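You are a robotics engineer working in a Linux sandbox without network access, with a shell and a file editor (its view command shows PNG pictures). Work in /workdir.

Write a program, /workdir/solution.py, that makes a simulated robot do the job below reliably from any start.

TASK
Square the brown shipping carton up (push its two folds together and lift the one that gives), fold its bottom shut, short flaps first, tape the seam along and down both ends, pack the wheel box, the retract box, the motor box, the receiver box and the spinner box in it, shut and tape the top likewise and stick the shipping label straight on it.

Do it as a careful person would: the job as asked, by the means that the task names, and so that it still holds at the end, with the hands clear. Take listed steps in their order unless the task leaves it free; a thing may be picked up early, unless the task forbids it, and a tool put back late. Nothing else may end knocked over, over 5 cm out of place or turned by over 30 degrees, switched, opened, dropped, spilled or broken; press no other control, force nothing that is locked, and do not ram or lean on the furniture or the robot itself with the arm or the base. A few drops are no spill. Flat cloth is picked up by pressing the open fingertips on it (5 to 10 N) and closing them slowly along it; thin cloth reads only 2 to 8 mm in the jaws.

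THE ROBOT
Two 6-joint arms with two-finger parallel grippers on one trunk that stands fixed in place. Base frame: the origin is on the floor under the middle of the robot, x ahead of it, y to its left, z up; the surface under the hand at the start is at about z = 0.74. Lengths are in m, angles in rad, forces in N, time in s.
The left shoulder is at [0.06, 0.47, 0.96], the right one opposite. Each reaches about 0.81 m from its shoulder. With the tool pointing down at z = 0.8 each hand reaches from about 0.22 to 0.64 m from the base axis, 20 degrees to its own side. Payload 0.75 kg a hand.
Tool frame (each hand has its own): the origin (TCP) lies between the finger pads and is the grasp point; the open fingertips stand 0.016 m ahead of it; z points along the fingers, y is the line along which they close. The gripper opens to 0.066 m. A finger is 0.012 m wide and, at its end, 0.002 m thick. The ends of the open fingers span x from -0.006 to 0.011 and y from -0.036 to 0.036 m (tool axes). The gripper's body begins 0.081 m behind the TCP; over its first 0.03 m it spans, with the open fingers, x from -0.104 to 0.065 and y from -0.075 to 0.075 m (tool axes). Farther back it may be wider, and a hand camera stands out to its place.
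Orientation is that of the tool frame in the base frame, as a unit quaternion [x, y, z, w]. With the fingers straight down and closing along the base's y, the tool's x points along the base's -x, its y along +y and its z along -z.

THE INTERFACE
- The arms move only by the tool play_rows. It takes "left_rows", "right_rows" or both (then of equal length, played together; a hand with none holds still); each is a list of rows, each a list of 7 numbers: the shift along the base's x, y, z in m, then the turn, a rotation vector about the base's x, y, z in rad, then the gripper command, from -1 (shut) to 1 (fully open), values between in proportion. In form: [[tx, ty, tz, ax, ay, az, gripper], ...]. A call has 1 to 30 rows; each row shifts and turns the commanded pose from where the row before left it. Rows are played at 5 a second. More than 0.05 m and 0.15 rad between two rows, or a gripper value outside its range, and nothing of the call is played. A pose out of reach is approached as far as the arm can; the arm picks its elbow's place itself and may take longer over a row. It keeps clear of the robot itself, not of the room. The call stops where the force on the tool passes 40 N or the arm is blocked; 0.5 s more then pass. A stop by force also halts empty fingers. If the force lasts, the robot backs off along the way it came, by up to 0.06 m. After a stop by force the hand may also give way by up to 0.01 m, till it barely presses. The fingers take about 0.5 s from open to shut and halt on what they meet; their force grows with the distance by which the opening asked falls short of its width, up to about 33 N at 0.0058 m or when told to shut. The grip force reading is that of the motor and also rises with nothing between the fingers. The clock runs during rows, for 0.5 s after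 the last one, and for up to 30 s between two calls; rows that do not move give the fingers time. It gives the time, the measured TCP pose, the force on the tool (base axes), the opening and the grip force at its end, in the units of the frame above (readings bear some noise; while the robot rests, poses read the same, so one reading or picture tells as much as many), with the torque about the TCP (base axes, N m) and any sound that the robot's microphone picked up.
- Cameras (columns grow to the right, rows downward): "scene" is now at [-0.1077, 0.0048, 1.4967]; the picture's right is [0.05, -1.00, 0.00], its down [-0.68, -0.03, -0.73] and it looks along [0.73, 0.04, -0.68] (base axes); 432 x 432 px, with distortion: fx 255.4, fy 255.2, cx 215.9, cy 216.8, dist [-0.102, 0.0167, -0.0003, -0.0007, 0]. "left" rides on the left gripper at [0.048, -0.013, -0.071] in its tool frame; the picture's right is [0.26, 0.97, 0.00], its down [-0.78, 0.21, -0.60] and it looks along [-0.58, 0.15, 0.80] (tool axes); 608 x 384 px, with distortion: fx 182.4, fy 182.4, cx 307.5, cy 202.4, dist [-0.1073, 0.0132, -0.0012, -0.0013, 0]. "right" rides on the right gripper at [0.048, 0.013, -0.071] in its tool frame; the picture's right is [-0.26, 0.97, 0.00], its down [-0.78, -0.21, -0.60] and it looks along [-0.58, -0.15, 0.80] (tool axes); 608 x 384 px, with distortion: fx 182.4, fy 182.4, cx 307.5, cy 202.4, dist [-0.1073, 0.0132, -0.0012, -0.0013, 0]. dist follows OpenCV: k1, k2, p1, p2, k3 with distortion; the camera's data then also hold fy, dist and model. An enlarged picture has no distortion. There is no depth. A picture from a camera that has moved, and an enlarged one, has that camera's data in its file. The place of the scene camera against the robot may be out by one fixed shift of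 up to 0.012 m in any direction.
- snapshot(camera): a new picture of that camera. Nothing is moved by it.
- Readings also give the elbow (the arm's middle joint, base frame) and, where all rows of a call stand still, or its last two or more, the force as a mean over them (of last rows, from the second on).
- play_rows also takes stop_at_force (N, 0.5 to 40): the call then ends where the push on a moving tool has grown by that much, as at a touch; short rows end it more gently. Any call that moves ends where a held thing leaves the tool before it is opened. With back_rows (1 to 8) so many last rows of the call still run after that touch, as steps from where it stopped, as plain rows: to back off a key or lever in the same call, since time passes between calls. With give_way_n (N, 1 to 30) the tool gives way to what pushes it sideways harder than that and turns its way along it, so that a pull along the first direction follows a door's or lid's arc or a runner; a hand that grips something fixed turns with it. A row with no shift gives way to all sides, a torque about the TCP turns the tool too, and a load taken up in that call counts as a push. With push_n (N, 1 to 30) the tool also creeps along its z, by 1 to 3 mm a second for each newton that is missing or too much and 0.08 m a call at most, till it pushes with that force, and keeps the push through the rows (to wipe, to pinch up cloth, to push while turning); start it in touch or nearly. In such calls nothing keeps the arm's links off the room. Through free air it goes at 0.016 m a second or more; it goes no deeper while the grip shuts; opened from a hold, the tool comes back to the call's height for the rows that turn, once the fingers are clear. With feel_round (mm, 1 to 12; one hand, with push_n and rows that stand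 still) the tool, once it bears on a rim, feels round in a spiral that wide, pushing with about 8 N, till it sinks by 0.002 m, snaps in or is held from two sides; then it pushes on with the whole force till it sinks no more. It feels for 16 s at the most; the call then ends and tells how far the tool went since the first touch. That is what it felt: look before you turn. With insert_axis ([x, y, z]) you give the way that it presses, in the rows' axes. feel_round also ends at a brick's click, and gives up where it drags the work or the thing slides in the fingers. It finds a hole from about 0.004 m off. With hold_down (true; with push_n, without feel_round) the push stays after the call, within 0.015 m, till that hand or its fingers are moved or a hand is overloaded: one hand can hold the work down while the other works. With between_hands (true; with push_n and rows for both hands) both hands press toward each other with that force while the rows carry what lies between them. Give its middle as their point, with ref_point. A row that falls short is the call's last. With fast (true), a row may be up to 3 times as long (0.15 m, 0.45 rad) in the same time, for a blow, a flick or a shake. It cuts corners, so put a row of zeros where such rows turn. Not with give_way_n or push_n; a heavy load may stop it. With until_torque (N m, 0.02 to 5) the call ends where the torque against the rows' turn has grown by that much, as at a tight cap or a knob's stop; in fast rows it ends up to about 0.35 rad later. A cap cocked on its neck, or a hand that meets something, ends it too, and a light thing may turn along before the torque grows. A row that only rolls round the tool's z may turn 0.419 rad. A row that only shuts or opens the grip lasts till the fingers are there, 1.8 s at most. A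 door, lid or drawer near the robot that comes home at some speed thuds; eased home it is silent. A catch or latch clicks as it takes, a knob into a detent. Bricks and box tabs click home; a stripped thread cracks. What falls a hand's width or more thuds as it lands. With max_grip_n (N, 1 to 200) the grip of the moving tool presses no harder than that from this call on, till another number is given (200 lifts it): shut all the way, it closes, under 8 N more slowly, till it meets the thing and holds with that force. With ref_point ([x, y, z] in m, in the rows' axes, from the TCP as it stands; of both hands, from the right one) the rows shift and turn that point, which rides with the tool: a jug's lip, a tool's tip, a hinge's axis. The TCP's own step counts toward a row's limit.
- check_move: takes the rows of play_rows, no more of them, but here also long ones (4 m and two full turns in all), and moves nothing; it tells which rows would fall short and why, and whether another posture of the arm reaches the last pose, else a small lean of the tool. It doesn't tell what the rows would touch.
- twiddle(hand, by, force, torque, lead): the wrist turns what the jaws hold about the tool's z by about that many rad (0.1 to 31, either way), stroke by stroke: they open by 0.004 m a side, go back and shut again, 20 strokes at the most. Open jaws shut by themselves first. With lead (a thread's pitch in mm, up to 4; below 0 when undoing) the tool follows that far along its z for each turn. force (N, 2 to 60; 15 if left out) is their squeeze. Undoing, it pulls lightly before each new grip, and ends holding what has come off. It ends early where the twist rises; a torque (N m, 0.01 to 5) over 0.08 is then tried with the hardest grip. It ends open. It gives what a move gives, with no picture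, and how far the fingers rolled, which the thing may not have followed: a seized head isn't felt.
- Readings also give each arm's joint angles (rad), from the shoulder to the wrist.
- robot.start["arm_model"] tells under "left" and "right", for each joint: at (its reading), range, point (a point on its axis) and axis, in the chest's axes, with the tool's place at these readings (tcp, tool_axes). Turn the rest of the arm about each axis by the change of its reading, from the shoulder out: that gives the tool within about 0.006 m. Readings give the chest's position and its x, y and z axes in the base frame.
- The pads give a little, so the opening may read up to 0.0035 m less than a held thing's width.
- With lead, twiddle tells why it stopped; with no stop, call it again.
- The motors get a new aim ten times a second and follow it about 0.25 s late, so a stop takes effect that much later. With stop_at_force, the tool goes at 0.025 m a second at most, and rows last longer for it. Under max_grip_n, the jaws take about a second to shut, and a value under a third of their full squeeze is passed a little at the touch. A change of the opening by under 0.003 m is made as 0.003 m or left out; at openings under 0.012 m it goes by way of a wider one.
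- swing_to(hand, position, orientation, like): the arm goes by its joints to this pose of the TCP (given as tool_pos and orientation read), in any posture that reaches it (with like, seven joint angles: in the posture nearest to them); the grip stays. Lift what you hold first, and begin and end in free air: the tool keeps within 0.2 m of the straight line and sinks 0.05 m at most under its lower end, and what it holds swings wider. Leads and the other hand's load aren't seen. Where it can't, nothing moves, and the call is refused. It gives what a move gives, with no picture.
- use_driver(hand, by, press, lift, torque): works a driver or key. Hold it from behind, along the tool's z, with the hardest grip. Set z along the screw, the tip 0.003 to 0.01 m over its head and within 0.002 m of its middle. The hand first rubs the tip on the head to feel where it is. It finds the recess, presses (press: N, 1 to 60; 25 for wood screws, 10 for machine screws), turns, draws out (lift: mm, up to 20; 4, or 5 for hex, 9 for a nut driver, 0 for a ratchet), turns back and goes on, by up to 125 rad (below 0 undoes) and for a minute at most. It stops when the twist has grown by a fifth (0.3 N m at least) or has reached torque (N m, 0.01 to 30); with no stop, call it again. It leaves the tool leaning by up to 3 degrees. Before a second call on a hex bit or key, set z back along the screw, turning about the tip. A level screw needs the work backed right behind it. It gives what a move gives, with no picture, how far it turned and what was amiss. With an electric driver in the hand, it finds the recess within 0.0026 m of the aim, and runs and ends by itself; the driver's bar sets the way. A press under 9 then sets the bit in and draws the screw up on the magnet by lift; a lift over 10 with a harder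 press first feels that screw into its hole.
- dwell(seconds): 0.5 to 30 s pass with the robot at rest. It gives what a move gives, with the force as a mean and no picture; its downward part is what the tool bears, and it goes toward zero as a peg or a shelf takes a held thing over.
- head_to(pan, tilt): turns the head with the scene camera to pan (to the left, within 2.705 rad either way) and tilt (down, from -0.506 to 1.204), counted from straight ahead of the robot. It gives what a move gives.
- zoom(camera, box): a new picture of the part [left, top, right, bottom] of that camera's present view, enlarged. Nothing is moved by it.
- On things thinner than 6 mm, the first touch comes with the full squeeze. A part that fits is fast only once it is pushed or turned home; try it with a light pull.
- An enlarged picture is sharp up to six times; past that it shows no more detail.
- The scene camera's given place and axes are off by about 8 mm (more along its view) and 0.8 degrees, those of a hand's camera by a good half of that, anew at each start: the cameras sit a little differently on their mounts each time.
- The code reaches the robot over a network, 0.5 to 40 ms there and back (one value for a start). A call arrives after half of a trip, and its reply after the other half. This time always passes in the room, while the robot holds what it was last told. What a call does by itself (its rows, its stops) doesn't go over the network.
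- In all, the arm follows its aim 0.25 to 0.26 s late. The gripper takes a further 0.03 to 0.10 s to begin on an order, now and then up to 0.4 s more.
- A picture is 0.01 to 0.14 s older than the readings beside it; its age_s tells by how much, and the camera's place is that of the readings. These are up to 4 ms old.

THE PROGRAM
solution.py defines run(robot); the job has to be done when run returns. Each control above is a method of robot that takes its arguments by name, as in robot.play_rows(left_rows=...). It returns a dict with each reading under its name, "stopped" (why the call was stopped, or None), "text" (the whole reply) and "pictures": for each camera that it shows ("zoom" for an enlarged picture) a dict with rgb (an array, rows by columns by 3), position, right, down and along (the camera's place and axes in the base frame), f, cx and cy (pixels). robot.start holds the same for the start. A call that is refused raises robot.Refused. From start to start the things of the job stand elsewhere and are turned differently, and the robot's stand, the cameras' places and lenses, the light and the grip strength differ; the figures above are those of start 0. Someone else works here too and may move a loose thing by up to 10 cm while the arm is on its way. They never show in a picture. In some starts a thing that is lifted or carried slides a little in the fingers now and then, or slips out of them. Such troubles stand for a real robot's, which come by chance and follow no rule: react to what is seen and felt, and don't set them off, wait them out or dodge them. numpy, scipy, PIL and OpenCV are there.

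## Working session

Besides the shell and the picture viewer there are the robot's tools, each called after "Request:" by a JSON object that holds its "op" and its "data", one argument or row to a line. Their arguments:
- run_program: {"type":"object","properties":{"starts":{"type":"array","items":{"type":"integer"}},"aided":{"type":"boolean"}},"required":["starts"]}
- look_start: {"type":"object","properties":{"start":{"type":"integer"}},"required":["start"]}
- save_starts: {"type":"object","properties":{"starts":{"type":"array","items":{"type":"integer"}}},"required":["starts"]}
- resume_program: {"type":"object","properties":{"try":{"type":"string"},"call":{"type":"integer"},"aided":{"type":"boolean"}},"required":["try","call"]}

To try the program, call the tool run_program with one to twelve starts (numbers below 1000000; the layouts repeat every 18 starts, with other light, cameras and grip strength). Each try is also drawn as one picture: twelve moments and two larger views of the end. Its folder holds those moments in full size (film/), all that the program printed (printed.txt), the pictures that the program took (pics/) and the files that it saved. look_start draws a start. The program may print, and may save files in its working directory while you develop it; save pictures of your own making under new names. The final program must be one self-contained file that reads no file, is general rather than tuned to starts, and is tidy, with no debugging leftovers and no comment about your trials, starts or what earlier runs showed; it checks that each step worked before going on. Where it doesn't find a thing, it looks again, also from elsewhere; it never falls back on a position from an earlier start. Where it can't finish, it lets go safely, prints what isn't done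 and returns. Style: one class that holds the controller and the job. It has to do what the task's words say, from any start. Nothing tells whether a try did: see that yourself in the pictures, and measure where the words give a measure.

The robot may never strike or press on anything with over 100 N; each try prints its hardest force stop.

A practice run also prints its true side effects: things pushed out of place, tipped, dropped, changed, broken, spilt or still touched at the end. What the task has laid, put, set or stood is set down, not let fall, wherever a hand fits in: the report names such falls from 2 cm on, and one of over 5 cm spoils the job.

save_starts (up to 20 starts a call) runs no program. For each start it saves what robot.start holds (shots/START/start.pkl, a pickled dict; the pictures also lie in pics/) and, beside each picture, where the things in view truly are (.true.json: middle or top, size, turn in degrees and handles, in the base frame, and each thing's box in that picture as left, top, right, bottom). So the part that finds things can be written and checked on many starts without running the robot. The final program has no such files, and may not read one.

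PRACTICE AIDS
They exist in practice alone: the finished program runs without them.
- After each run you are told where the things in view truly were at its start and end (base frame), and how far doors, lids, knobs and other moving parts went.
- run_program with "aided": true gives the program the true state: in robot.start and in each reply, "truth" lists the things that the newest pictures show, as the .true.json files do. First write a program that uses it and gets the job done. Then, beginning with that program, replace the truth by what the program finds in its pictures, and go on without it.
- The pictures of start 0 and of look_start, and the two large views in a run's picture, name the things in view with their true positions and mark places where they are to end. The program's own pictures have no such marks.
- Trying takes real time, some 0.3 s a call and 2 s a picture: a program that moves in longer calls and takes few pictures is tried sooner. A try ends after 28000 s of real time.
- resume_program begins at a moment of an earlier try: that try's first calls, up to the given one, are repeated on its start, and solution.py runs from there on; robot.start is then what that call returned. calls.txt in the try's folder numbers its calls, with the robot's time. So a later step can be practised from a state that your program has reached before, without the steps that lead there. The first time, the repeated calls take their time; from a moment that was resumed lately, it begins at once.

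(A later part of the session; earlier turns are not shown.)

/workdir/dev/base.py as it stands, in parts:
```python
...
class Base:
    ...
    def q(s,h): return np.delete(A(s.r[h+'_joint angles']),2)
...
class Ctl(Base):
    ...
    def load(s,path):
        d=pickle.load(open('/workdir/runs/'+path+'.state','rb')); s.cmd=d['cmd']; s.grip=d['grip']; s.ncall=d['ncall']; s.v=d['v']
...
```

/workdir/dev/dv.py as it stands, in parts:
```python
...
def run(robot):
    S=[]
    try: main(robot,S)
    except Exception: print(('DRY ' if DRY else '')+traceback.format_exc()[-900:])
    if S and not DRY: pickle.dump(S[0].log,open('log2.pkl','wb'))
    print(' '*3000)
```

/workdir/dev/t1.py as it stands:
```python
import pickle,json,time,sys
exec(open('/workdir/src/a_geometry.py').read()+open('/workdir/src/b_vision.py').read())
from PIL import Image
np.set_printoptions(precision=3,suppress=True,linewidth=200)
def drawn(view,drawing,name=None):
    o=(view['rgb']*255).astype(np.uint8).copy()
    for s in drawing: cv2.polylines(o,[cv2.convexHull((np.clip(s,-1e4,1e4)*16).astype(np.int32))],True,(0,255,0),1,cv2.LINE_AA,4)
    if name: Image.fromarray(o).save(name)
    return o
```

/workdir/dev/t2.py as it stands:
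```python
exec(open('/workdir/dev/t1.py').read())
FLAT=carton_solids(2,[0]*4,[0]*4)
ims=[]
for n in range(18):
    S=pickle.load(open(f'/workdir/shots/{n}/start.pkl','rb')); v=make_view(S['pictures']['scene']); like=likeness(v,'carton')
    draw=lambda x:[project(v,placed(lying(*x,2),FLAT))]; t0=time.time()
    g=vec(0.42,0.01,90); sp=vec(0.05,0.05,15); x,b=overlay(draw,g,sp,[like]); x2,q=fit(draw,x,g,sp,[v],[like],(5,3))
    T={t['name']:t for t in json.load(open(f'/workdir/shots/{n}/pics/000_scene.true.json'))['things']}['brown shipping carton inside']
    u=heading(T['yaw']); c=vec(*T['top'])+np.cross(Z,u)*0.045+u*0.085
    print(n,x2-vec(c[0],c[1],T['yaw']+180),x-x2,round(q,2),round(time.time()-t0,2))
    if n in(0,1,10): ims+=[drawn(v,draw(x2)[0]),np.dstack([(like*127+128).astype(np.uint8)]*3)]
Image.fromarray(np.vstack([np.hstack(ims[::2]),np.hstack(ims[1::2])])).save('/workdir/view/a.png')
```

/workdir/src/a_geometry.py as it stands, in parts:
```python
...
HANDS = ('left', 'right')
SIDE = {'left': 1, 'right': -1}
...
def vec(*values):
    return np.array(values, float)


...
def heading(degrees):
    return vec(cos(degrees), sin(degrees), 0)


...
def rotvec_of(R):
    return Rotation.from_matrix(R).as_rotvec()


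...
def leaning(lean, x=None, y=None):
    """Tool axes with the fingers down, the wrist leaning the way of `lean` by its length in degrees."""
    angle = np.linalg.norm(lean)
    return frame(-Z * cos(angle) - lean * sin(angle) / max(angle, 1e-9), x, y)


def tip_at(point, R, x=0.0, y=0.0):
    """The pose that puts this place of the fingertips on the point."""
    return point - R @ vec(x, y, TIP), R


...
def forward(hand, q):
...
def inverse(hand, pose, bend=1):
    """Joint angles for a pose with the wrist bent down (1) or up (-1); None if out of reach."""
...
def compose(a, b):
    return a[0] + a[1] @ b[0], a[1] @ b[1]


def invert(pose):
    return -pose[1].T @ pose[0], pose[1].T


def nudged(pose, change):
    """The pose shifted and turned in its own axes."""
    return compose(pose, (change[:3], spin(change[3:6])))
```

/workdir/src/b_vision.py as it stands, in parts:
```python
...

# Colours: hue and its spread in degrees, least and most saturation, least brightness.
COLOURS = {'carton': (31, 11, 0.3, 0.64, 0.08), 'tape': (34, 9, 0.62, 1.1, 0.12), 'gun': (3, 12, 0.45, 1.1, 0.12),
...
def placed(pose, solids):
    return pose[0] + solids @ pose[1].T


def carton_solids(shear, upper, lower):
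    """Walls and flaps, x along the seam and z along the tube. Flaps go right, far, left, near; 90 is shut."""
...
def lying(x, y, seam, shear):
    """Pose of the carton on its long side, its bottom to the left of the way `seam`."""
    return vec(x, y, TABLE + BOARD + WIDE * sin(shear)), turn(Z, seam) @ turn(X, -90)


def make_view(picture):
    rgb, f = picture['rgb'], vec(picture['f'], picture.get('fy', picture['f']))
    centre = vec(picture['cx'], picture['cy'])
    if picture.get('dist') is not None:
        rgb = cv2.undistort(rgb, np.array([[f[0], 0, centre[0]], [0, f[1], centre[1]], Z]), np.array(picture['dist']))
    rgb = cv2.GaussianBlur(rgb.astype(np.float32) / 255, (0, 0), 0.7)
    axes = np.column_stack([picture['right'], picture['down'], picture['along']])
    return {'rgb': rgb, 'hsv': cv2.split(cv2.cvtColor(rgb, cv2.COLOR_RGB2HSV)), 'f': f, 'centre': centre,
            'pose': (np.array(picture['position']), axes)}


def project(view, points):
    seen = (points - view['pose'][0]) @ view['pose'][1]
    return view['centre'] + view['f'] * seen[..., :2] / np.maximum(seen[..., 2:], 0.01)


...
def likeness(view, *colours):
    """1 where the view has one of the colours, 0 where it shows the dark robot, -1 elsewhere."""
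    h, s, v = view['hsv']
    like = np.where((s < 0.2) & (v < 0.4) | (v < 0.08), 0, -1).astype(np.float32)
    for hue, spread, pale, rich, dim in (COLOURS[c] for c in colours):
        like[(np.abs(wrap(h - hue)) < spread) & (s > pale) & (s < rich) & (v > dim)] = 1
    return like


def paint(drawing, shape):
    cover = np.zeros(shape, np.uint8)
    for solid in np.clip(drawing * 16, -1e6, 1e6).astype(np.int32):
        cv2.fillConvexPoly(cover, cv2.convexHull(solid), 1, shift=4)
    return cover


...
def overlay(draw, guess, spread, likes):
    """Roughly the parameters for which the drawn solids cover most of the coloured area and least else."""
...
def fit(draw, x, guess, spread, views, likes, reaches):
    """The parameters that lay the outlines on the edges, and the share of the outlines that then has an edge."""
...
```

```bash
cd /workdir; cat dev/e8.py dev/e10.py dev/e15.py dev/f1.py
```

```text
def run(robot):
    s=Ctl(robot); V=variant()
    x=0.435; yl=0.225; yr=-0.185
    RL=lambda t:Rx(-t)@DOWN; RR=lambda t:Rx(t)@DOWN
    L=lambda y,z,t=22,dx=0:tip((x+dx,y+0.003,z),RL(t),(0.0025,0,0.016)); R=lambda y,z,t=0,dx=0:tip((x+dx,y-0.005,z),RR(t),(0.0025,0,0.016))
    s.grip['right']=s.grip['left']=-1
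    jmove(s,left=L(0.24,0.86),right=R(-0.2,0.86))
    zl,zr=0.742,0.744
    s.move(left=L(yl+0.012,0.76),right=R(yr-0.012,0.765))
    s.move(v=0.008,left=L(yl+0.012,zl),right=R(yr-0.012,zr)); s.move(left=L(yl+0.004,zl),right=R(yr-0.004,zr)); s.settle(*SH,tol=0.0007,n=5)
    s.pic('scene')
    for d,up in ((0.015,0),(0.02,0.04),(0.055,0.04)):
        s.move(v=0.01,left=L(yl-d,zl+0.12*d,dx=-0.45*d),right=R(yr+d,zr+0.1*d+up,dx=-0.45*d))
    for ph in (20,30,40,50,60,70,80,90,70,50,35):
        d=np.interp(ph,[12,25,40,60,90],[0.055,0.045,0.03,0.02,0.016]) if not 'back' in dir() else np.interp(ph,[35,90],[-0.005,0.016]); 
        if ph==90: back=1
        if not 'back' in dir() or ph==90: sh=np.interp(ph,[20,70],[0,0.07]); t=np.interp(ph,[45,85],[22,48])
        a=np.radians(ph); k=np.interp(ph,[60,90],[0.012,0.002])
        s.move(v=0.01,left=L(yl-d-sh,zl+0.12*d+0.002,t,dx=-0.45*d+0.3*sh),right=R(yl-sh-0.24-0.17*np.cos(a)+d,zr+0.1*d+k+0.17*np.sin(a),dx=-0.45*d+0.3*sh)); 
        if ph>=70 or ph==35: s.show(f'ph{ph}'); T=carton(s)
    p=s.pose('right')[0]; q=s.pose('left')[0]
    s.move(v=0.02,left=(q+A(0,0.02,0.02),None),right=(p+A(0,-0.04,0.0),None)); s.move(left=(q+A(0,0.08,0.2),None),right=(p+A(0,-0.06,0.1),None))
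    T=pan(s,'open'); s.save('open')
    # stand it up
    f=A(T['back bottom flap']['centre']); edge=f+A(-0.0425,0.06,0)
    R0=frame(Ry(28)@A(1,0,0),Z*[1,-1][V]); R0=Rz(15)@R0
    s.grip['right']=0.4
    print(ik('right',edge,R0))
    jmove(s,right=tip(edge+A(-0.03,-0.01,0.1),R0)); s.move(right=tip(edge+A(-0.02,0,0.005),R0)); s.settle('right'); s.show('pre')
    s.move(v=0.015,right=tip(edge+A(0.03,0,0),R0)); s.setgrip(3,right=-1); s.show('grip'); pan(s); look(s,'scene',A(x,0.0,0.85),0.6,'a1')
    R1=Ry(62)@Rz(-15)@R0; R1=Rx(20)@R1
    s.move(v=0.02,right=tip(edge+A(0.0,0,0.12),Ry(10)@R0)); s.show('up'); pan(s)
    s.move(v=0.02,right=tip(A(0.43,edge[1],1.01),R1)); s.show('hang'); pan(s); look(s,'scene',A(x,0.0,0.85),0.6,'a2')
    finish()
def run(robot):
    s=Ctl(robot); s.load('014_start5/open'); T=pan(s)
    f=A(T['back bottom flap']['centre']); edge=f+A(-0.0425,0.05,0)
    R0=Ry(35)@frame(hv(25),-Z)
    s.grip['right']=0.4
    Rh=Ry(55)@R0
    print(ik('right',edge,R0)[0],ik('right',A(0.43,-0.03,1.0),Rh)[0])
    jmove(s,right=tip(edge+A(-0.03,-0.01,0.1),R0)); s.move(right=tip(edge+A(-0.015,0,0.008),R0)); s.settle('right'); s.show('pre')
    s.move(v=0.015,right=tip(edge+A(0.025,0,-0.005),R0)); s.play({'right':[(s.cmd['right'][0]+Z*0.008*k,R0,-1) for k in range(1,5)]}); s.show('grip'); pan(s)
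    s.move(v=0.02,right=tip(edge+A(0.0,0,0.13),Ry(10)@R0))
    s.move(v=0.02,right=tip(A(0.43,-0.01,1.01),Ry(-4)@Rh)); s.show('hang'); pan(s)
    s.move(v=0.01,right=tip(A(0.43,-0.01,0.98),Ry(0)@Rh)); s.show('down'); pan(s)
    s.setgrip(3,right=0.3); s.move(right=tip(A(0.43,-0.01,1.05),Rh)); jmove(s,right=(A(0.35,-0.25,1.08),DOWN),left=(A(0.35,0.27,1.08),DOWN))
    T=pan(s,'stands'); look(s,'scene',A(0.4,0.0,0.87),0.6,'a1'); s.save('stands')
    l=A(T['left bottom flap']['centre']); r=A(T['right bottom flap']['centre']); c=(l+r)/2; c[2]=0
    ae=T['brown shipping carton']['yaw']; ph0=T['left wall']['now']; a=0.06
    def hands(c,ae,ph,z):
        e,u=hv(ae),hv(ae+ph); n=hv(ae+ph+90); d=0.12*e+(0.085-a)*u-0.002*n; R=Rz(ae+ph)@DOWN
        return dict(left=tip(c-d+Z*z,R),right=tip(c+d+Z*z,R))
    s.grip['left']=s.grip['right']=0.0
    jmove(s,**hands(c,ae,ph0,1.04)); s.settle(*SH); s.move(v=0.015,**hands(c,ae,ph0,0.975)); s.setgrip(3,left=-1,right=-1); s.show('grip2'); pan(s)
    c1=A(0.39,0.03,0)
    for ph in (60,90,120,140,150,160,120,90):
        s.move(v=0.02,w=0.1,**hands(c1,-90,ph,0.98)); s.show(f'ph{ph}'); pan(s,snap=False)
        if ph==160: look(s,'scene',A(0.4,0.0,0.87),0.6,'a2')
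    s.setgrip(3,left=0.5,right=0.5); pan(s,'rel'); s.move(**hands(c1,-90,90,1.06)); jmove(s,right=(A(0.35,-0.25,1.08),DOWN),left=(A(0.35,0.27,1.08),DOWN))
    T=pan(s,'free'); look(s,'scene',A(0.4,0.0,0.87),0.6,'a3'); s.save('square')
    finish()
def main(robot):
    s=Ctl(robot); s.load('018_start5/short'); s.cmd={h:s.pose(h) for h in SH}
    c=A(0.379,0.036,0); zh=0.9227; e={'left':hv(90),'right':hv(-90)}
    def short(al,r=0.06,off=0.012,t=20):
        o={}
        for h in SH:
            a=np.radians(al); R=framex(-Z*np.cos(np.radians(t))-e[h]*np.sin(np.radians(t)),-e[h])
            p=c+e[h]*(0.12-r*np.sin(a)+off*np.cos(a))+Z*(zh+r*np.cos(a)+off*np.sin(a))
            o[h]=tip(p,R,(0.008,0,0.016))
        return o
    def arc(a0,a1,**k):
        n=max(1,int(abs(a1-a0)/10)); P=[short(a,**k) for a in np.linspace(a0,a1,n+1)[1:]]
        s.play({h:[p[h] for p in P] for h in SH})
    s.move(**short(40,off=0.015)); flaps(s,'0',True)
    arc(40,130,off=0.004); s.show(130); flaps(s); s.call('dwell',seconds=20); flaps(s,'dw'); arc(130,40,off=0.015); flaps(s,'rel'); s.call('dwell',seconds=10); flaps(s,'rel10')
    for i in range(3):
        arc(40,130,off=0.004); flaps(s); arc(130,40,off=0.015); flaps(s,'rel')
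    arc(40,130,off=0.004)
    for al,t in ((140,10),(150,0),(160,-8),(170,-15)):
        s.move(v=0.012,**short(al,r=0.045,off=0.004,t=t)); s.show(al); flaps(s)
    look(s,'scene',A(0.4,0.0,0.9),0.6,'a1'); s.pic('scene')
    s.move(**short(130,off=0.004)); arc(130,40,off=0.015); flaps(s,'rel')
def longpose(c,d,zh,al,r=0.057,off=0.004,sl=0.0):
    o={}; w=np.cross(Z,d)
    for h,k in SIDE.items():
        e=w*k; R=leaning(e*38,x=-d) if k>0 else leaning(e*30-d*18,y=-d)
        if k<0 and R[2,0]<0: R=R@turn(Z,180)
        o[h]=tip_at(c+d*sl+e*(0.085-r*sin(al)+off*cos(al))+Z*(zh+r*cos(al)+off*sin(al)),R,0.003)
    return o
def arc(f,a0,a1,**k):
    n=max(1,int(abs(a1-a0)/10)); P=[f(a,**k) for a in np.linspace(a0,a1,n+1)[1:]]
    return {h:[p[h] for p in P] for h in HANDS}
def main(robot,S):
    s=Dev(robot,n=124); S.append(s); s.usebias(); s.jaws={h:-1 for h in HANDS}
    for h in HANDS: s.swing(h,s.pose(h),1)
    c=vec(0.391,0.051,0); d=heading(35); s.v=dict(c=c,d=d); s.pic('scene')
    lp=lambda al,**k: longpose(c,d,0.9267,al,**k)
    s.glide(**lp(0,off=0.012)); s.settle(*HANDS); s.show('pre')
    s.creep(0.004,**lp(0,off=0.004))
    for a0,a1 in ((0,10),(10,20),(20,40),(40,60),(60,80),(80,100)):
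        s.creep(0.005 if a0<20 else 0.01,**arc(lp,a0,a1)); s.show(a1); s.flaps()
    s.settle(*HANDS); s.show('s'); s.flaps()
    s.peek(c+Z*0.9,0.5,'a'); s.pic('scene'); s.relax(*HANDS)
    s.glide(**arc(lp,100,30,off=0.015)); s.glide(**lp(20,r=0.12,off=0.04)); s.flaps('rel',True); s.peek(c+Z*0.9,0.5,'rel')
    s.save('long')
```

```bash
cd /workdir; sed -i 's/n in(0,1,10)/n in(15,17,6)/' dev/t2.py; python3 dev/t2.py >/dev/null; cat dev/f3.py dev/f5.py dev/f7.py dev/g.py dev/f9.py dev/calib2.py
```

```text
def main(robot,S):
    s=Dev(robot,'025_start5/long'); S.append(s)
    c=vec(0.391,0.046,0); d=heading(34); W=np.cross(Z,d); s.v=dict(c=c,d=d)
    t=dict(centre=[0.449,0.342,0.769],yaw=-9); s.jaws['right']=1
    s.glide(left=shifted(s.target('left'),W*0.08+Z*0.02),right=shifted(s.target('right'),-W*0.05))
    for pitch,zt in ((30,-0.018),(45,-0.016)):
        Rg=turn(Z,t['yaw']); G=(vec(*t['centre'])+Rg@vec(0.1415,-0.0505,0),Rg); s.v['G']=G
        R=Rg@frame(vec(sin(pitch),0,-cos(pitch)),x=X); p,R=tip_at(G[0]+Rg@vec(-0.19,0.0335,zt),R); s.v['pick']=p,R
        s.jaws['left']=0.6
        s.travel(left=(p+Z*0.1,R)); s.settle('left'); s.glide(left=(p+Z*0.045,R)); s.settle('left'); s.glide(0.015,left=(p,R)); s.settle('left'); s.show('at',['left'])
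        s.grip(5,left=-1); s.show('shut',['left']); print(s.now['left_grip_force']); s.pic('scene'); s.thing('red tape gun'); s.save('gun%d'%pitch)
        s.glide(0.015,left=(p+Z*0.08,R)); s.settle('left'); s.show('up',['left']); s.pic('scene'); s.thing('red tape gun'); s.call('dwell',seconds=10); s.peek(G[0]-Rg[:,0]*0.13+Z*0.08,0.4,'g%d'%pitch); s.pic('scene'); s.thing('red tape gun')
        if pitch==45: break
        s.relax('left'); s.glide(0.01,left=(p,R)); s.settle('left'); s.grip(4,left=0.6); s.relax('left'); s.glide(left=(p+Z*0.1,R)); s.pic('scene'); t=s.thing('red tape gun') or t
    s.pic('left',name='gl'); s.save('up')
def main(robot,S):
    s=Dev(robot,'027_start5/up'); S.append(s); c,d=s.v['c'],s.v['d']; W=np.cross(Z,d); top=0.9307
    Rg=turn(Z,-9.4)@turn(Y,11); G=(vec(0.451,0.3435,0.837)+Rg@vec(0.1415,-0.0505,0),Rg); T=compose(invert(G),s.pose('left'))
    s.v['T']=T=compose(invert((vec(0,0,0),np.eye(3))),T); piv=vec(-0.19,0.0335,-0.016); Q=turn(Y,-4); T=s.v['T']=(piv+Q.T@(T[0]-piv)+vec(-0.003,0,-0.004),Q.T@T[1]); T=s.v['T']=(piv+Q@(Q@(T[0]-piv)),Q@Q@T[1]) if 0 else T
    gp=lambda *a,**k: compose(gunpose(c,d,*a,**k),T)
    a=30; l=-d*cos(a)-W*sin(a); hold=lambda z: tip_at(c+d*0.033+Z*z,leaning(l*30,x=l),0.011)
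    s.travel(right=hold(top+0.07)); s.settle('right'); r=(0.085-0.035*cos(a))/sin(51)
    for al in (51,58,66,74,82,90):
        half=(0.085-r*sin(al))/cos(a); s.jaws['right']=min(1,(2*half-0.004)/0.033-1); s.creep(0.02,right=hold(top+r*cos(al)+0.001)); s.flaps(al)
    s.creep(push={'right':-Z*10},right=[hold(top)]*2); s.show('hold',['right']); s.flaps('held',True)
    s.glide(left=shifted(s.target('left'),Z*0.17)); s.travel(left=gp(-0.18,top+0.0,80,0.17))
    s.glide(left=[gp(-0.18,top-0.0,92,0.0),gp(-0.16,top-0.055,115)]); s.settle('left'); s.show('pre'); gunstate(s,'pre'); s.save('pre_tape')
    for x in (-0.136,-0.128,-0.12,-0.112):
        s.creep(0.005,left=gp(x,top-0.055,115)); s.show(x,['left']); gunstate(s); s.flaps()
    s.peek(c-d*0.13+Z*0.9,0.25,'t1')
    for z in (-0.04,-0.02):
        s.creep(0.005,left=gp(-0.112,top+z,115)); s.show(z,['left']); gunstate(s); s.flaps()
    s.peek(c-d*0.13+Z*0.9,0.25,'t2'); s.save('t2')
    s.relax('left'); s.glide(0.01,left=gp(-0.17,top,95)); s.show('away',['left']); gunstate(s); s.flaps(); s.peek(c-d*0.13+Z*0.9,0.25,'t3')
def main(robot,S):
    s=Dev(robot,'030_start5/pre_tape'); S.append(s); c,d=vec(0.389,0.041,0),s.v['d']; s.v['c']=c; W=np.cross(Z,d); top=0.9307
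    def gp(x,z,phi,yaw=0):
        p,R=gunpose(c,d,x,top+z,phi); return compose((p,turn(Z,yaw)@R),s.v['T'])
    def waist():
        q=inverse('left',s.aim['left']); return round((q[0]+s.bias['left'][0]-s.joints('left')[0])*1e3)
    def st(tag):
        heard='heard' in s.last['text']; print(tag,'|',gunline(s,c,d,top),'| e',np.round(s.miss('left')[:3]*1e3),'w',waist(),'g',s.gap('left')); return heard
    truegun(s); phi=125
    s.glide(left=gp(-0.15,-0.04,phi)); s.settle('left'); st('pre')
    for x in (-0.125,-0.11):
        s.glide(0.015,left=gp(x,-0.04,phi)); st(x)
    for z in (-0.03,-0.02,-0.01):
        s.glide(0.015,left=gp(x,z,phi)); st(z)
    s.peek(c-d*0.13+Z*0.9,0.22,'t1')
    for x,z,phi in ((-0.112,0,115),(-0.11,0.002,105),(-0.10,0.002,95),(-0.09,0.002,90)):
        s.glide(0.015,left=gp(x,z,phi)); st((x,z))
    s.peek(c-d*0.13+Z*0.9,0.22,'t2')
def gunpose(c,d,s,z,phi,w=0.0):
    W=np.cross(Z,d); h=d*cos(phi)+Z*sin(phi); return c+d*s+Z*z+W*w,np.column_stack([-h,np.cross(W,-h),W])
def compose(a,b): return a[0]+a[1]@b[0],a[1]@b[1]
def invert(a): return -a[1].T@a[0],a[1].T
def gunstate(s,tag='',snap=True):
    if snap: s.pic('scene')
    t=s.truth().get('red tape gun')
    if t and not DRY:
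        G=compose(s.pose('left'),invert(s.v['T'])); e=G[1].T@(vec(*t['centre'])-(G[0]+G[1]@vec(-0.1415,0.0505,0)))
        print('   ',tag,'gun off',np.round(e*1e3),'yaw',t['yaw'],round(bearing(G[1][:,0])),'tilt',t['tilt'])
def truegun(s,snap=True):
    """Gun frame from the truth; also renews the in-hand transform."""
    if snap: s.pic('scene')
    t=s.truth().get('red tape gun'); G=compose(s.pose('left'),invert(s.v['T']))
    if DRY or not t: return G
    def res(v):
        R=spin(v)@G[1]; hx=np.hypot(*R[:2,0])
        return np.r_[(R@vec(-0.094,-0.017,0)-vec(*t['handles'][0])+t['centre'])/0.0004,(np.degrees(np.arccos(R[2,2]))-t['tilt'])/0.3,wrap(bearing(R[:,0])-t['yaw'])/0.3*min(1,hx*2)]
    R=spin(least_squares(res,np.zeros(3)).x)@G[1]; G=vec(*t['centre'])+R@vec(0.1415,-0.0505,0),R
    s.v['T']=compose(invert(G),s.pose('left')); return G
def gunline(s,c,d,top):
    G=truegun(s); W=np.cross(Z,d); p=G[0]-c; h=-G[1][:,0]; T=s.v['T']
    return f"s {p@d*1e3:.0f} w {p@W*1e3:.0f} z {(p[2]-top)*1e3:.0f} phi {np.degrees(np.arctan2(h[2],h@d)):.0f} tau {-np.degrees(np.arcsin(G[1][2,2])):.1f} yaw {np.degrees(np.arcsin(G[1][:,2]@d)):.1f} pitch {np.degrees(np.arccos(-T[1][2,2])):.0f}"
def main(robot,S):
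    s=Dev(robot); S.append(s); s.usebias()
    L=vec(0.52,0.465,0.815); s.jaws.update(left=-0.2)
    s.travel(right=(vec(0.3,-0.35,1.05),leaning(0*X,x=-X)),left=(vec(0.3,0.3,1.05),leaning(0*X,x=-X))); s.pic('scene')
    s.peek(vec(0.80,-0.08,0.775),0.12,'sheet'); s.peek(L,0.16,'lab0')
    def hand(p,yaw=-30,pitch=12,sg=1): 
        R=turn(Z,yaw)@turn(Y,pitch)@frame(X,y=Z*sg); return tip_at(p,R,0.003)
    e=L-X*0.057
    s.travel(left=hand(e-X*0.03+Z*0.12)); s.glide(left=hand(e-X*0.025)); s.settle('left'); s.show('pre',['left']); s.pic('left',None,'lab1'); s.save('pre')
    s.glide(0.01,left=hand(e+X*0.014)); s.settle('left'); s.show('in',['left']); s.pic('left',None,'lab2'); s.thing('shipping label')
    s.grip(4,left=-1); s.show('shut',['left']); s.pic('left',None,'lab3'); s.thing('shipping label')
    for dx,dz in ((-0.02,0.003),(-0.06,0.006),(-0.11,0.05)):
        s.glide(0.01,left=hand(e+X*dx+Z*dz)); s.show('pull',['left']); s.pic('left',None,'lab4'); s.thing('shipping label')
    s.peek(L-X*0.1,0.3,'lab5'); s.save('held')
from calib import *
def links(h,q):
    s=SG[h]; R=np.eye(3); ax=[[0,0,s],[0,1,0],[0,1,0],[0,0,s],[0,1,0],[0,0,s]]; off=[(0,0,0),(0,0,0),(0.0596,0,0.3),(0,0,0.2),(0,0,0.1),(0,0,0.07)]
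    p=SH[h].copy(); out=[]
    for a,o,x in zip(ax,off,q):
        p=p+R@A(o); z=R@A(a); R=R@rotv(A(a)*x); out.append((p,z,R))
    return out
MASS=[(1,0.79,(0.02,0,0.227)),(2,0.32,(0,0,0.105)),(3,0.41,(0,0,0.05)),(4,0.115,(-0.01,0,0.047)),(5,0.85,(-0.018,0,0.035))]
def grav(h,q):
    L=links(h,q); t=np.zeros(6)
    for i,m,c in MASS:
        c=L[i][0]+L[i][2]@A(c)
        for j in range(i+1): t[j]+=np.cross(c-L[j][0],[0,0,-9.81*m])@L[j][1]
    return t
def edgepts(c,cc,W):
    im=cv2.GaussianBlur(c['rgb'].astype('f4'),(0,0),0.7); S=im.sum(2)+10; ch=(im[...,0]-im[...,2])/S
    P=[];Tn=[]
    for p0,p1,zl,zh in SEG:
        p0,p1=A(p0),A(p1); t=unit(p1-p0); out=A(t[1],-t[0])
        z=zl if (c['position'][:2]-p0)@out>0 else zh
        for u in np.linspace(0.03,0.97,int(np.linalg.norm(p1-p0)/0.01)): P.append([*(p0+(p1-p0)*u),z]); Tn.append([*t,0])
    P,Tn=A(P),A(Tn); O=np.cross(Tn,[0,0,1])
    uv=project(cc,P); t=project(cc,P+Tn*1e-3)-uv; t/=np.linalg.norm(t,axis=1)[:,None]; n=t[:,::-1]*A(1,-1)
    n*=np.sign(((project(cc,P+O*1e-3)-uv)*n).sum(1))[:,None]
    k=np.arange(-W-3,W+3.01,0.5); G=uv[:,None]+n[:,None]*k[None,:,None]
    pr=map_coordinates(ch,[G[...,1],G[...,0]],order=1,cval=0); br=map_coordinates(S,[G[...,1],G[...,0]],order=1,cval=0)
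    sc=(pr[:,4:-8]-pr[:,8:-4])*(pr[:,:-12]>0.08)*(pr[:,12:]<-0.03)*(br[:,:-12]>130)*(br[:,12:]>130)
    j=sc.argmax(1); ok=(sc.max(1)>0.1)&((P-cc['position'])@cc['along']>0.05)
    return P[ok],(uv+n*k[6:-6][j][:,None])[ok],n[ok]
C=pickle.load(open('calib.pkl','rb'))
def data(run,h):
    D=[]; log=pickle.load(open(run+'/log.pkl','rb'))
    for i in range(16):
        q,p,R,cmd,d,sd,n,e=C[run,h,i]
        if e>0.9: continue
        c=pickle.load(open(f'{run}/{h}{i}.pkl','rb'))
        k=[j for j,l in enumerate(log) if l[1]['clock']<=c['r']['clock']+0.01][-1]
        if i%4==0: k-=1
        qp=np.delete(A(log[k-1][1][h+'_joint angles']),2) if k else q
        D.append(dict(c=c,q=q,p=p,R=R,J=jac(h,q),g=grav(h,q),E=edgepts(c,moved(c,d,p),3),dir=np.sign(q-qp),rc=np.r_[p-cmd[0],logR(R@cmd[1].T)]))
    return D
if __name__=='__main__':
  for run in ('../runs/007_start5','../runs/007_start23'):
    for h in SH:
        D=data(run,h)
        for name,feats in (('off',[]),('off+g',['g']),('off+sg',['sg']),('off+dir',['dir']),('off+g+sg',['g','sg']),('off+g+dir',['g','dir'])):
            def pred(x,v):
                dq=x[:6].copy()
                for i,f in enumerate(feats): dq+=x[12+6*i:18+6*i]*(np.tanh(v['g']/0.05) if f=='sg' else v[f])
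                d=v['J']@dq; return d+np.r_[v['R']@x[6:9],v['R']@x[9:12]]
            def res(x):
                o=[x[6:9]/0.003*3,x[9:12]/0.01*3,x[:6]/0.05,x[12:]/0.05]
                for v in D:
                    P,t,n=v['E']; o.append(((project(moved(v['c'],pred(x,v),v['p']),P)-t)*n).sum(1))
                return np.concatenate(o)
            r=least_squares(res,np.zeros(12+6*len(feats)),x_scale=0.01)
            print(run[-2:],h[0],name,f'rms {np.std(r.fun):.2f}',(r.x*1000).round().astype(int))
```

View /workdir/view/a.png

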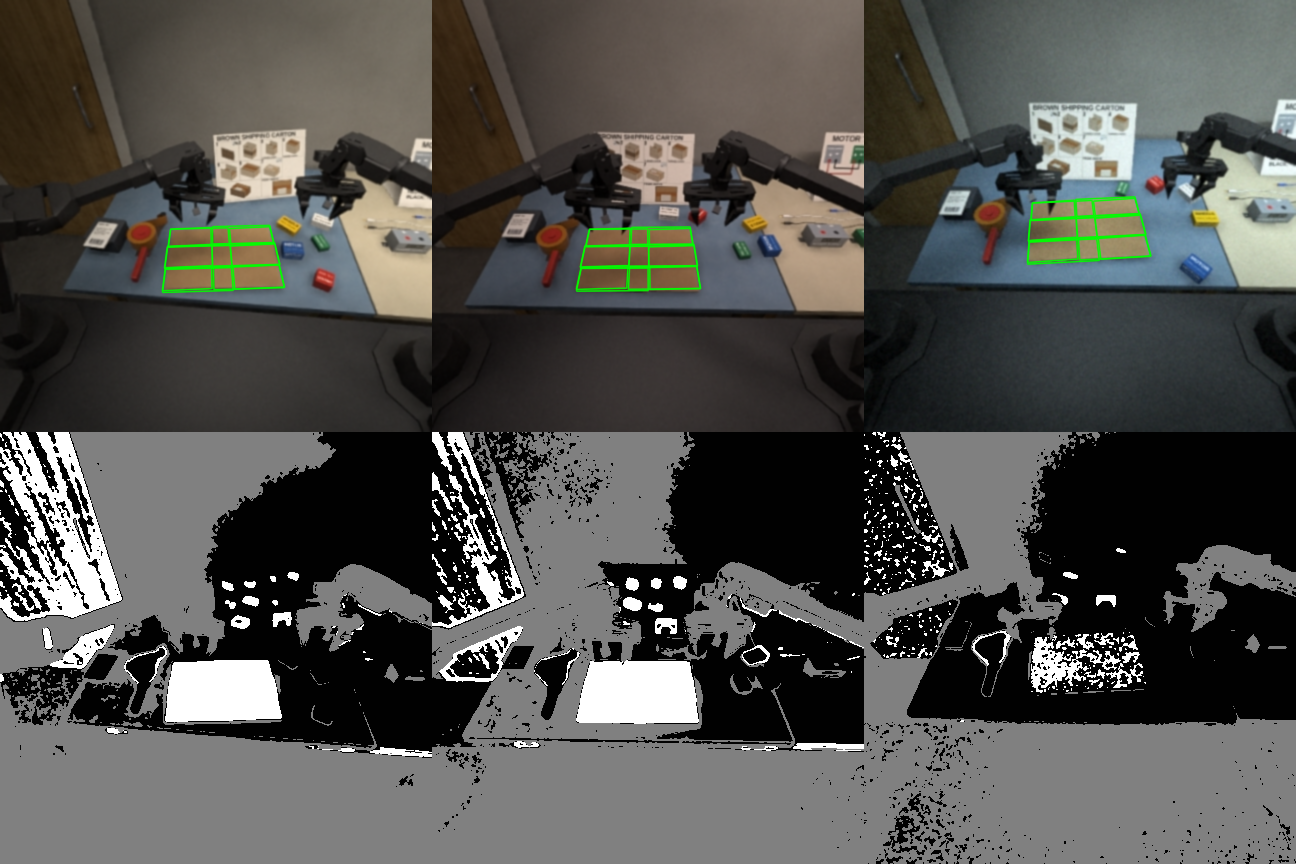

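```bash
cd /workdir; cat > dev/t3.py <<'E'
exec(open('/workdir/dev/t1.py').read())
FLAT=carton_solids(2,[0]*4,[0]*4)
for n in range(18):
    S=pickle.load(open(f'/workdir/shots/{n}/start.pkl','rb')); o=f'{n:2d}'
    TT={t['name']:t for t in json.load(open(f'/workdir/shots/{n}/pics/000_scene.true.json'))['things']}; T=TT['brown shipping carton inside']
    u=heading(T['yaw']); c=vec(*T['top'])+np.cross(Z,u)*0.045+u*0.085
    for cam in ('scene','left','right'):
        v=make_view(S['pictures'][cam]); pose=lying(c[0],c[1],T['yaw']+180,2)
        m=paint(project(v,placed(pose,FLAT*0.8)),v['rgb'].shape[:2])>0
        m2=(paint(project(v,placed(pose,FLAT*1.25)),v['rgb'].shape[:2])>0)&(paint(project(v,placed(pose,FLAT*1.12)),v['rgb'].shape[:2])==0)
        h,s,val=v['hsv']; m&=(s>0.2)&(np.abs(h-31)<25); m2&=(np.abs(h-210)<50)&(val>0.2)
        C=np.median(v['rgb'][m],0); B=np.median(v['rgb'][m2],0); g=vec(0.6,0.47,0.32)/C
        f=lambda a:' '.join(f'{x*100:.0f}' for x in a)
        dark=np.median(v['rgb'][(val<0.3)&(val>0.05)],0)
        o+=f' | C {f(C)} T {f(B*g)} D {f(dark*g)}'
    print(o)
E
python3 dev/t3.py 2>&1 | grep -v -i warn
```

```text
  return _methods._mean(a, axis=axis, dtype=dtype,
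  ret = um.true_divide(
 0 | C 53 42 29 T 39 45 50 D 21 18 15 | C 56 48 34 T 41 47 52 D 11 10 9 | C 51 43 31 T 43 50 55 D 10 9 8
 1 | C 59 47 32 T 36 41 46 D 17 16 14 | C 65 52 36 T 35 40 44 D 11 10 9 | C 60 49 34 T 36 41 45 D 11 10 9
 2 | C 62 49 33 T 38 43 48 D 20 17 15 | C 58 46 31 T 42 48 54 D 11 10 9 | C 59 43 28 T 43 50 55 D 11 10 9
 3 | C 57 45 30 T 39 46 51 D 17 16 15 | C 63 48 31 T 42 48 52 D 10 9 7 | C 60 47 31 T 42 48 53 D 10 10 9
 4 | C 61 49 32 T 38 43 48 D 18 16 14 | C 52 43 28 T 41 46 51 D 13 12 10 | C 65 52 35 T 40 45 49 D 9 8 7
 5 | C 68 53 36 T 38 43 48 D 19 18 16 | C 51 41 28 T 37 42 47 D 13 12 9 | C 63 49 34 T 41 47 51 D 11 10 9
 6 | C 57 44 30 T 36 41 47 D 21 18 16 | C 56 46 32 T 42 48 52 D 12 11 10 | C 60 48 33 T 42 48 53 D 12 11 10
 7 | C 66 52 36 T 39 45 49 D 20 17 16 | C 53 43 31 T 42 48 53 D 11 10 9 | C 56 45 31 T 40 46 51 D 12 11 10
 8 | C 60 48 32 T 36 42 47 D 17 16 15 | C 66 54 37 T 38 42 46 D 11 10 9 | C 58 46 32 T 41 47 52 D 9 8 7
 9 | C 56 44 30 T 42 49 54 D 21 18 16 | C 54 43 29 T 44 51 56 D 11 10 9 | C 53 43 30 T 45 51 56 D 12 11 10
10 | C 68 53 36 T 39 43 50 D 19 18 16 | C 69 56 39 T 40 45 48 D 10 9 8 | C nan nan nan T nan nan nan D nan nan nan
11 | C 71 56 39 T 39 45 53 D 19 15 12 | C 59 47 33 T 39 45 49 D 10 9 8 | C nan nan nan T nan nan nan D nan nan nan
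12 | C 59 47 32 T 38 44 49 D 17 17 15 | C 68 52 36 T 40 45 50 D 10 10 9 | C 60 46 31 T 43 49 54 D 10 9 8
13 | C 75 55 34 T 36 41 46 D 17 16 14 | C 71 55 36 T 35 40 46 D 10 9 8 | C 80 64 42 T 35 38 43 D 13 12 10
14 | C 73 58 39 T 36 40 43 D 17 15 12 | C 63 49 33 T 37 41 46 D 9 8 7 | C nan nan nan T nan nan nan D nan nan nan
15 | C 49 35 24 T 40 47 52 D 24 21 20 | C 54 45 32 T 42 49 54 D 13 13 12 | C 40 32 22 T 42 49 55 D 17 16 14
16 | C 56 45 31 T 37 43 48 D 19 18 16 | C 62 49 33 T 38 43 48 D 9 9 8 | C 56 42 27 T 39 46 51 D 9 9 7
17 | C 60 54 40 T 38 44 48 D 17 15 14 | C 59 51 37 T 40 46 50 D 9 9 8 | C 52 45 32 T 46 52 57 D 10 9 8
```

```bash
cd /workdir; cat > dev/t4.py <<'E'
exec(open('/workdir/dev/t1.py').read())
for h in HANDS:
  for i in range(16):
    c=pickle.load(open(f'/workdir/runs/007_start5/{h}{i}.pkl','rb')); q=np.delete(c['r'][h+'_joint angles'],2); p,R=forward(h,q)
    v=make_view(c); m=compose(invert((p,R)),v['pose'])
    if h=='left' or i<2: print(h[0],i,p,q.round(2),m[0],rotvec_of(m[1]))
print(c.keys())
E
python3 dev/t4.py; sed -n 1,200p dev/base.py | grep -n -A12 'GRIP' | head -50
```

```text
l 0 [0.361 0.228 0.915] [ 0.55 -0.04  2.23  0.52  0.51 -1.02] [ 0.048 -0.013 -0.07 ] [-0.544 -0.418  1.263]
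l 1 [0.458 0.18  0.993] [ 0.48  0.6   0.97  0.37  1.73 -0.28] [ 0.048 -0.012 -0.071] [-0.546 -0.419  1.263]
l 2 [0.377 0.147 0.92 ] [ 0.8   0.17  1.9  -0.01  0.67  0.22] [ 0.048 -0.012 -0.07 ] [-0.544 -0.414  1.264]
l 3 [0.376 0.143 0.963] [ 0.83  0.09  1.86 -0.11  0.73  1.2 ] [ 0.048 -0.013 -0.071] [-0.546 -0.42   1.262]
l 4 [0.453 0.346 0.945] [-0.02  0.33  1.7   0.74  1.38 -1.36] [ 0.048 -0.012 -0.07 ] [-0.545 -0.417  1.263]
l 5 [0.398 0.225 0.969] [0.52 0.28 1.52 0.22 1.43 0.13] [ 0.048 -0.013 -0.071] [-0.545 -0.418  1.264]
l 6 [0.515 0.152 0.992] [ 0.46  0.89  0.44  0.45  1.85 -0.11] [ 0.047 -0.013 -0.071] [-0.545 -0.419  1.263]
l 7 [0.476 0.234 0.986] [ 0.46  0.38  1.3   0.13  1.39 -0.78] [ 0.048 -0.013 -0.07 ] [-0.543 -0.418  1.262]
l 8 [0.29  0.129 1.002] [ 1.17  0.06  1.76 -0.44  1.17  1.13] [ 0.048 -0.013 -0.07 ] [-0.545 -0.415  1.262]
l 9 [0.443 0.172 0.984] [ 0.7   0.53  1.06 -0.08  1.64  1.45] [ 0.048 -0.013 -0.071] [-0.547 -0.419  1.263]
l 10 [0.308 0.188 1.014] [ 0.78 -0.11  1.89  0.16  1.09 -0.96] [ 0.048 -0.012 -0.07 ] [-0.544 -0.417  1.262]
l 11 [0.402 0.253 0.943] [ 0.43  0.06  1.96  0.37  0.87 -1.89] [ 0.048 -0.013 -0.071] [-0.543 -0.417  1.262]
l 12 [0.536 0.285 0.985] [ 0.17  0.56  1.09  0.52  1.54 -1.07] [ 0.048 -0.013 -0.071] [-0.545 -0.418  1.263]
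l 13 [0.333 0.203 0.968] [ 0.79 -0.06  1.99 -0.04  0.91 -0.42] [ 0.048 -0.013 -0.071] [-0.545 -0.418  1.263]
l 14 [0.434 0.249 0.904] [ 0.27  0.34  1.76  0.68  1.11 -2.18] [ 0.048 -0.012 -0.071] [-0.543 -0.418  1.262]
l 15 [0.4   0.222 0.916] [ 0.65  0.09  2.01 -0.05  0.66  1.36] [ 0.048 -0.012 -0.07 ] [-0.548 -0.418  1.263]
r 0 [ 0.44  -0.183  1.   ] [ 0.55  0.36  1.3   0.24  1.42 -1.  ] [ 0.047  0.014 -0.071] [-0.45  -0.583  1.758]
r 1 [ 0.326 -0.21   0.937] [ 0.62 -0.12  2.24  0.51  0.61 -1.86] [ 0.047  0.013 -0.07 ] [-0.45  -0.584  1.76 ]
dict_keys(['position', 'right', 'down', 'along', 'f', 'cx', 'cy', 'fy', 'dist', 'model', 'age_s', 'rgb', 'truth', 'r'])
```

```bash
cd /workdir; python3 - <<'E'
import re
s=open('src/b_vision.py').read()
old=s[s.index('def make_view'):s.index('def project')]
new='''def make_view(picture, gain):
    rgb, f = picture['rgb'], vec(picture['f'], picture.get('fy', picture['f']))
    centre = vec(picture['cx'], picture['cy'])
    if picture.get('dist') is not None:
        rgb = cv2.undistort(rgb, np.array([[f[0], 0, centre[0]], [0, f[1], centre[1]], Z]), np.array(picture['dist']))
    axes = np.column_stack([picture['right'], picture['down'], picture['along']])
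    return tinted({'rgb': cv2.GaussianBlur(rgb.astype(np.float32) / 255, (0, 0), 0.7), 'f': f, 'centre': centre,
                   'pose': (np.array(picture['position']), axes)}, gain)


def tinted(view, gain):
    rgb = (view['rgb'] * gain).astype(np.float32)
    return dict(view, rgb=rgb, hsv=cv2.split(cv2.cvtColor(rgb, cv2.COLOR_RGB2HSV)))


'''
s=s.replace(old,new)
s=s.replace("(s < 0.2) & (v < 0.4) | (v < 0.08)","(s < 0.3) & (v < 0.26) | (v < 0.08)")
s=s.replace("# Colours: hue","CARD_RGB = vec(0.6, 0.47, 0.32)\n\n# Colours: hue").replace("0.0004)\n\nCARD","0.0004)\nCARD")
open('src/b_vision.py','w').write(s)
E
cat > dev/t5.py <<'E'
exec(open('/workdir/dev/t1.py').read())
FLAT=carton_solids(2,[0]*4,[0]*4)
def eye(view,bias,mount):
    if view['camera']=='scene': return nudged(view['mount'],mount)
    return nudged(compose(forward(view['camera'],view['joints']+bias),view['mount']),mount)
def load(run,h,i):
    c=pickle.load(open(f'/workdir/runs/{run}/{h}{i}.pkl','rb')); q=np.delete(c['r'][h+'_joint angles'],2); v=make_view(c,1)
    return dict(v,camera=h,joints=q,mount=compose(invert(forward(h,q)),v['pose']),truth=c['truth'])
def calib(views,place,flat=FLAT):
    likes=[likeness(v,'carton') for v in views]
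    at={'left':3,'right':15,'scene':21}
    def draw(x,views=views):
        S=placed(lying(*x[:3],2),flat)
        return [project(dict(v,pose=eye(v,x[at[v['camera']]:][:6],x[at[v['camera']]+6:][:6])),S) for v in views]
    mount=np.r_[[0.003]*3,[0.006]*3]; arm=np.r_[0.02,0.02,0.02,0.04,0.04,0.05]
    spread=np.r_[0.03,0.03,3,arm,mount,arm,mount,2*mount]; guess=np.r_[place,np.zeros(30)]; x=guess.copy()
    for h in HANDS:
        k=[i for i,v in enumerate(views) if v['camera']==h]; a=at[h]
        x[a:a+6]=overlay(lambda b:draw(np.r_[x[:a],b,x[a+6:]],[views[i] for i in k]),x[a:a+6],arm,[likes[i] for i in k])[0]
    x,q=fit(draw,x,guess,spread,views,likes,(12,8,4,3,3))
    return x,q,draw
WORK=[tip_at(vec(x,y,z),leaning(heading(a)*20,x=heading(b))) for x,y,z,a,b in((0.4,0.2,0.75,90,180),(0.38,0.1,0.93,100,-90),(0.45,0.33,0.76,180,170),(0.35,0.0,0.9,150,200))]
def err(x,x0):
    o=[]
    for h,a in(('left',3),('right',15)):
        for p,R in WORK:
            M=np.diag([1,SIDE[h],1.]); q=inverse(h,(M@p,M@R@M)); o.append(np.linalg.norm(forward(h,q+x[a:a+6])[0]-forward(h,q+x0[a:a+6])[0]))
    return np.round(np.array(o)*1e3,1)
if __name__=='__main__':
  x0=np.zeros(33); x0[3:9]=vec(-7,14,-22,-3,35,25)/1e3; x0[15:21]=vec(-21,3,-13,50,32,-77)/1e3
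  for run in('007_start5','007_start23'):
    V={h:[load(run,h,i) for i in range(16)] for h in HANDS}
    T={t['name']:t for t in V['left'][0]['truth']}['brown shipping carton inside']; u=heading(T['yaw']); c=vec(*T['top'])+np.cross(Z,u)*0.045+u*0.085; tr=vec(c[0],c[1],T['yaw']+180)
    for sub in(range(16),range(8),range(8,16),range(0,16,2),range(1,16,2)):
        t0=time.process_time(); views=[V[h][i] for h in HANDS for i in sub]
        x,q,draw=calib(views,tr+vec(0.02,-0.012,1.5))
        print(run[-2:],np.round((x[:3]-tr)*vec(1e3,1e3,1),1),(x[3:27]*1e3).round().astype(int),round(q,2),err(x,x0),round(time.process_time()-t0,1))
E
python3 dev/t5.py
```

```text
Traceback (most recent call last):
  File "/workdir/dev/t5.py", line 33, in <module>
    T={t['name']:t for t in V['left'][0]['truth']}['brown shipping carton inside']; u=heading(T['yaw']); c=vec(*T['top'])+np.cross(Z,u)*0.045+u*0.085; tr=vec(c[0],c[1],T['yaw']+180)
                            ~~~~~~~~~~~~^^^^^^^^^
TypeError: 'NoneType' object is not iterable
```

```bash
cd /workdir; sed -i "s|T={t\['name'\]:t for t in V\['left'\]\[0\]\['truth'\]}|T={t['name']:t for t in json.load(open('/workdir/shots/5/pics/000_scene.true.json'))['things']}|" dev/t5.py; python3 dev/t5.py
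```

```text
t5 [-1.9  2.3 -0.1] [ -8   3  -3  -4  26  21   1  -1   9  14  -2  -2 -18   7 -14  48  34 -73   2  -2  -4  -3   7   3] 0.95 [4.4 3.6 4.6 2.9 1.9 1.8 1.5 1.9] 6.8
t5 [-0.6  2.3 -0.5] [ -9  15 -16  -2  30  13   3   0   8  16  -4  -4 -19  10 -17  48  34 -69   3  -1  -4  -2   6   3] 0.93 [2.6 2.4 2.4 2.5 2.3 2.3 2.  2.6] 3.6
t5 [-1.8  3.8  0. ] [ -9   2   1  -7  23  23   2  -1   8  10  -3  -3 -17   3 -13  48  32 -74   2  -4  -2  -3   7   3] 0.97 [5.9 4.8 5.9 3.9 1.8 1.9 1.7 2.1] 3.6
t5 [-2.5 -0.4  0. ] [  1  16 -21  -6  36  38   2  -3   7   7   0  -2 -22   7  -8  46  32 -80   1  -2  -5  -4  12   7] 0.94 [3.6 3.6 3.1 3.9 4.1 4.  3.8 4. ] 3.4
t5 [-1.5  3.7  0.1] [-10  -8  10  -3  19  17   0  -3  10  11   0   0 -18   6 -19  47  37 -75   2  -4  -2  -3   7   3] 0.97 [7.1 5.9 7.4 5.3 1.8 1.4 1.5 1.4] 3.7
23 [-3.4  2.4  0.1] [ -7   2   0  -4  25  29  -3  -2  -3   3   3   2 -12   6 -15  48  35 -71  -1  -4  -3  -4  -2  -3] 0.96 [5.  4.1 5.3 3.3 4.3 4.4 3.6 4.8] 6.6
23 [-1.3  0.9 -0.2] [ -8  16 -14  -3  26  23  -2   1  -4   7   1   1 -17   8 -16  49  35 -71  -1  -3  -3  -4  -3  -3] 0.95 [3.3 3.1 3.  3.2 2.6 2.6 2.2 2.9] 3.4
23 [-2.7  4.1  0.1] [-10  -6   6  -6  23  25  -3  -3  -3   2   2   2 -10   4 -15  49  33 -70  -2  -4  -1  -4  -2  -2] 0.98 [6.8 5.8 6.9 5.3 4.8 5.2 4.5 5.9] 3.5
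23 [-2.2 -1.8  0.1] [  0   7 -14  -5  32  41  -2  -4  -2   2   5   4 -20   7 -10  47  33 -78  -3  -3  -4  -6   2   1] 0.94 [3.4 3.6 3.6 4.  3.6 3.4 3.3 3.5] 3.5
23 [-3.4  3.7  0.2] [-10  -1   6  -3  21  24  -3  -3  -4   1   2   2 -10   4 -17  48  36 -71  -1  -5  -1  -5  -3  -3] 0.97 [6.6 5.4 6.9 4.6 4.8 5.  4.1 5.5] 3.8
```

```bash
cd /workdir/dev; python3 calib2.py 2>&1 | cut -c1-170
```

```text
t5 l off rms 1.30 [ -7  14 -22  -3  35  25  -3   0   7   1  16   0]
t5 l off+g rms 1.09 [ -7  24   6  -4  33  23  -4   0   2   1  25   0   0   1  -8 -22  -4  60]
t5 l off+sg rms 1.20 [ -4  12 -14  -6  34  28  -2   0   4   0  18   0   0  12 -14  -7  -1   2]
t5 l off+dir rms 1.27 [ -7  16 -22  -2  35  25  -3   0   6   0  16   0  -1   0   0   0   0  -4]
t5 l off+g+sg rms 1.03 [ -5  15   0  -5  32  27  -4   0   1   0  24   0   0   0  -8 -17 -17  11   0  15   0  -4   3   4]
t5 l off+g+dir rms 1.02 [ -6  35  -6  -4  34  24  -4   0   0   1  24   0   0   0  -7 -29  -6  75  -2   1   0  -4  -1  -3]
t5 r off rms 0.66 [-23   2 -11  49  32 -79   4   3   0  -9  -8  -1]
t5 r off+g rms 0.64 [-23  -4 -15  49  30 -78   4   3   0 -10  -9  -1   0   1   1   2   4 -39]
t5 r off+sg rms 0.65 [-23   1  -6  49  31 -78   4   3  -1  -9  -8  -1   0   1  -6   0   0  -2]
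t5 r off+dir rms 0.65 [-24   3 -12  49  32 -79   4   3  -1  -9  -8  -1   0   1   1   0   0   0]
t5 r off+g+sg rms 0.63 [-24  -2  -9  49  29 -79   4   3   0 -10  -9  -1   0   1   2   6   6   5   0  -2  -9  -2  -1  -3]
t5 r off+g+dir rms 0.63 [-24  -3 -17  50  30 -79   4   3   0 -10  -9   0   0   1   2   3   4 -27   0   1   1   0   0  -1]
23 l off rms 1.17 [ -8  15 -22  -3  34  27   1  -5  -3  -8  10   1]
23 l off+g rms 1.03 [ -6  29 -16  -6  31  27   1  -5  -8  -8  17   0   0   0  -3 -20  -8 105]
23 l off+sg rms 1.11 [ -6  10 -13  -6  33  29   2  -5  -4  -8  11   1   0  10 -13  -4   0   6]
23 l off+dir rms 1.12 [ -7  14 -20  -4  31  28   2  -6  -3  -9   9   0  -1   0   1   1   2  -2]
23 l off+g+sg rms 1.00 [ -5  15  -8  -6  30  28   1  -5  -8  -8  16   0   0   0  -3 -20 -16 -34   0  15  -8  -1   3   9]
23 l off+g+dir rms 0.98 [ -5  30 -21  -7  30  27   1  -6  -8  -9  15   0   0   0  -2 -24  -8  96  -2   0   1  -2   0  -1]
23 r off rms 0.63 [-18   3 -14  50  32 -74   5  -1   1   4  -6   0]
23 r off+g rms 0.62 [-18  -1 -15  50  31 -73   5  -1   1   3  -7   0   0   0   1   2   4 -25]
23 r off+sg rms 0.63 [-18   2  -7  49  32 -74   5  -1   1   4  -6   0   0   2  -7  -1   0  -1]
23 r off+dir rms 0.61 [-18   4 -15  50  32 -74   5  -1   1   3  -6  -1   0   2   1   0   0   0]
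23 r off+g+sg rms 0.60 [-19  -1  -9  51  31 -74   5  -1   1   2  -8   0   0   1   1   6   8   3   0  -1  -9  -2  -1  -2]
23 r off+g+dir rms 0.60 [-19   0 -17  51  31 -74   5  -1   1   3  -7   0   0   0   1   3   4  -5   0   2   1   0   0  -1]
```

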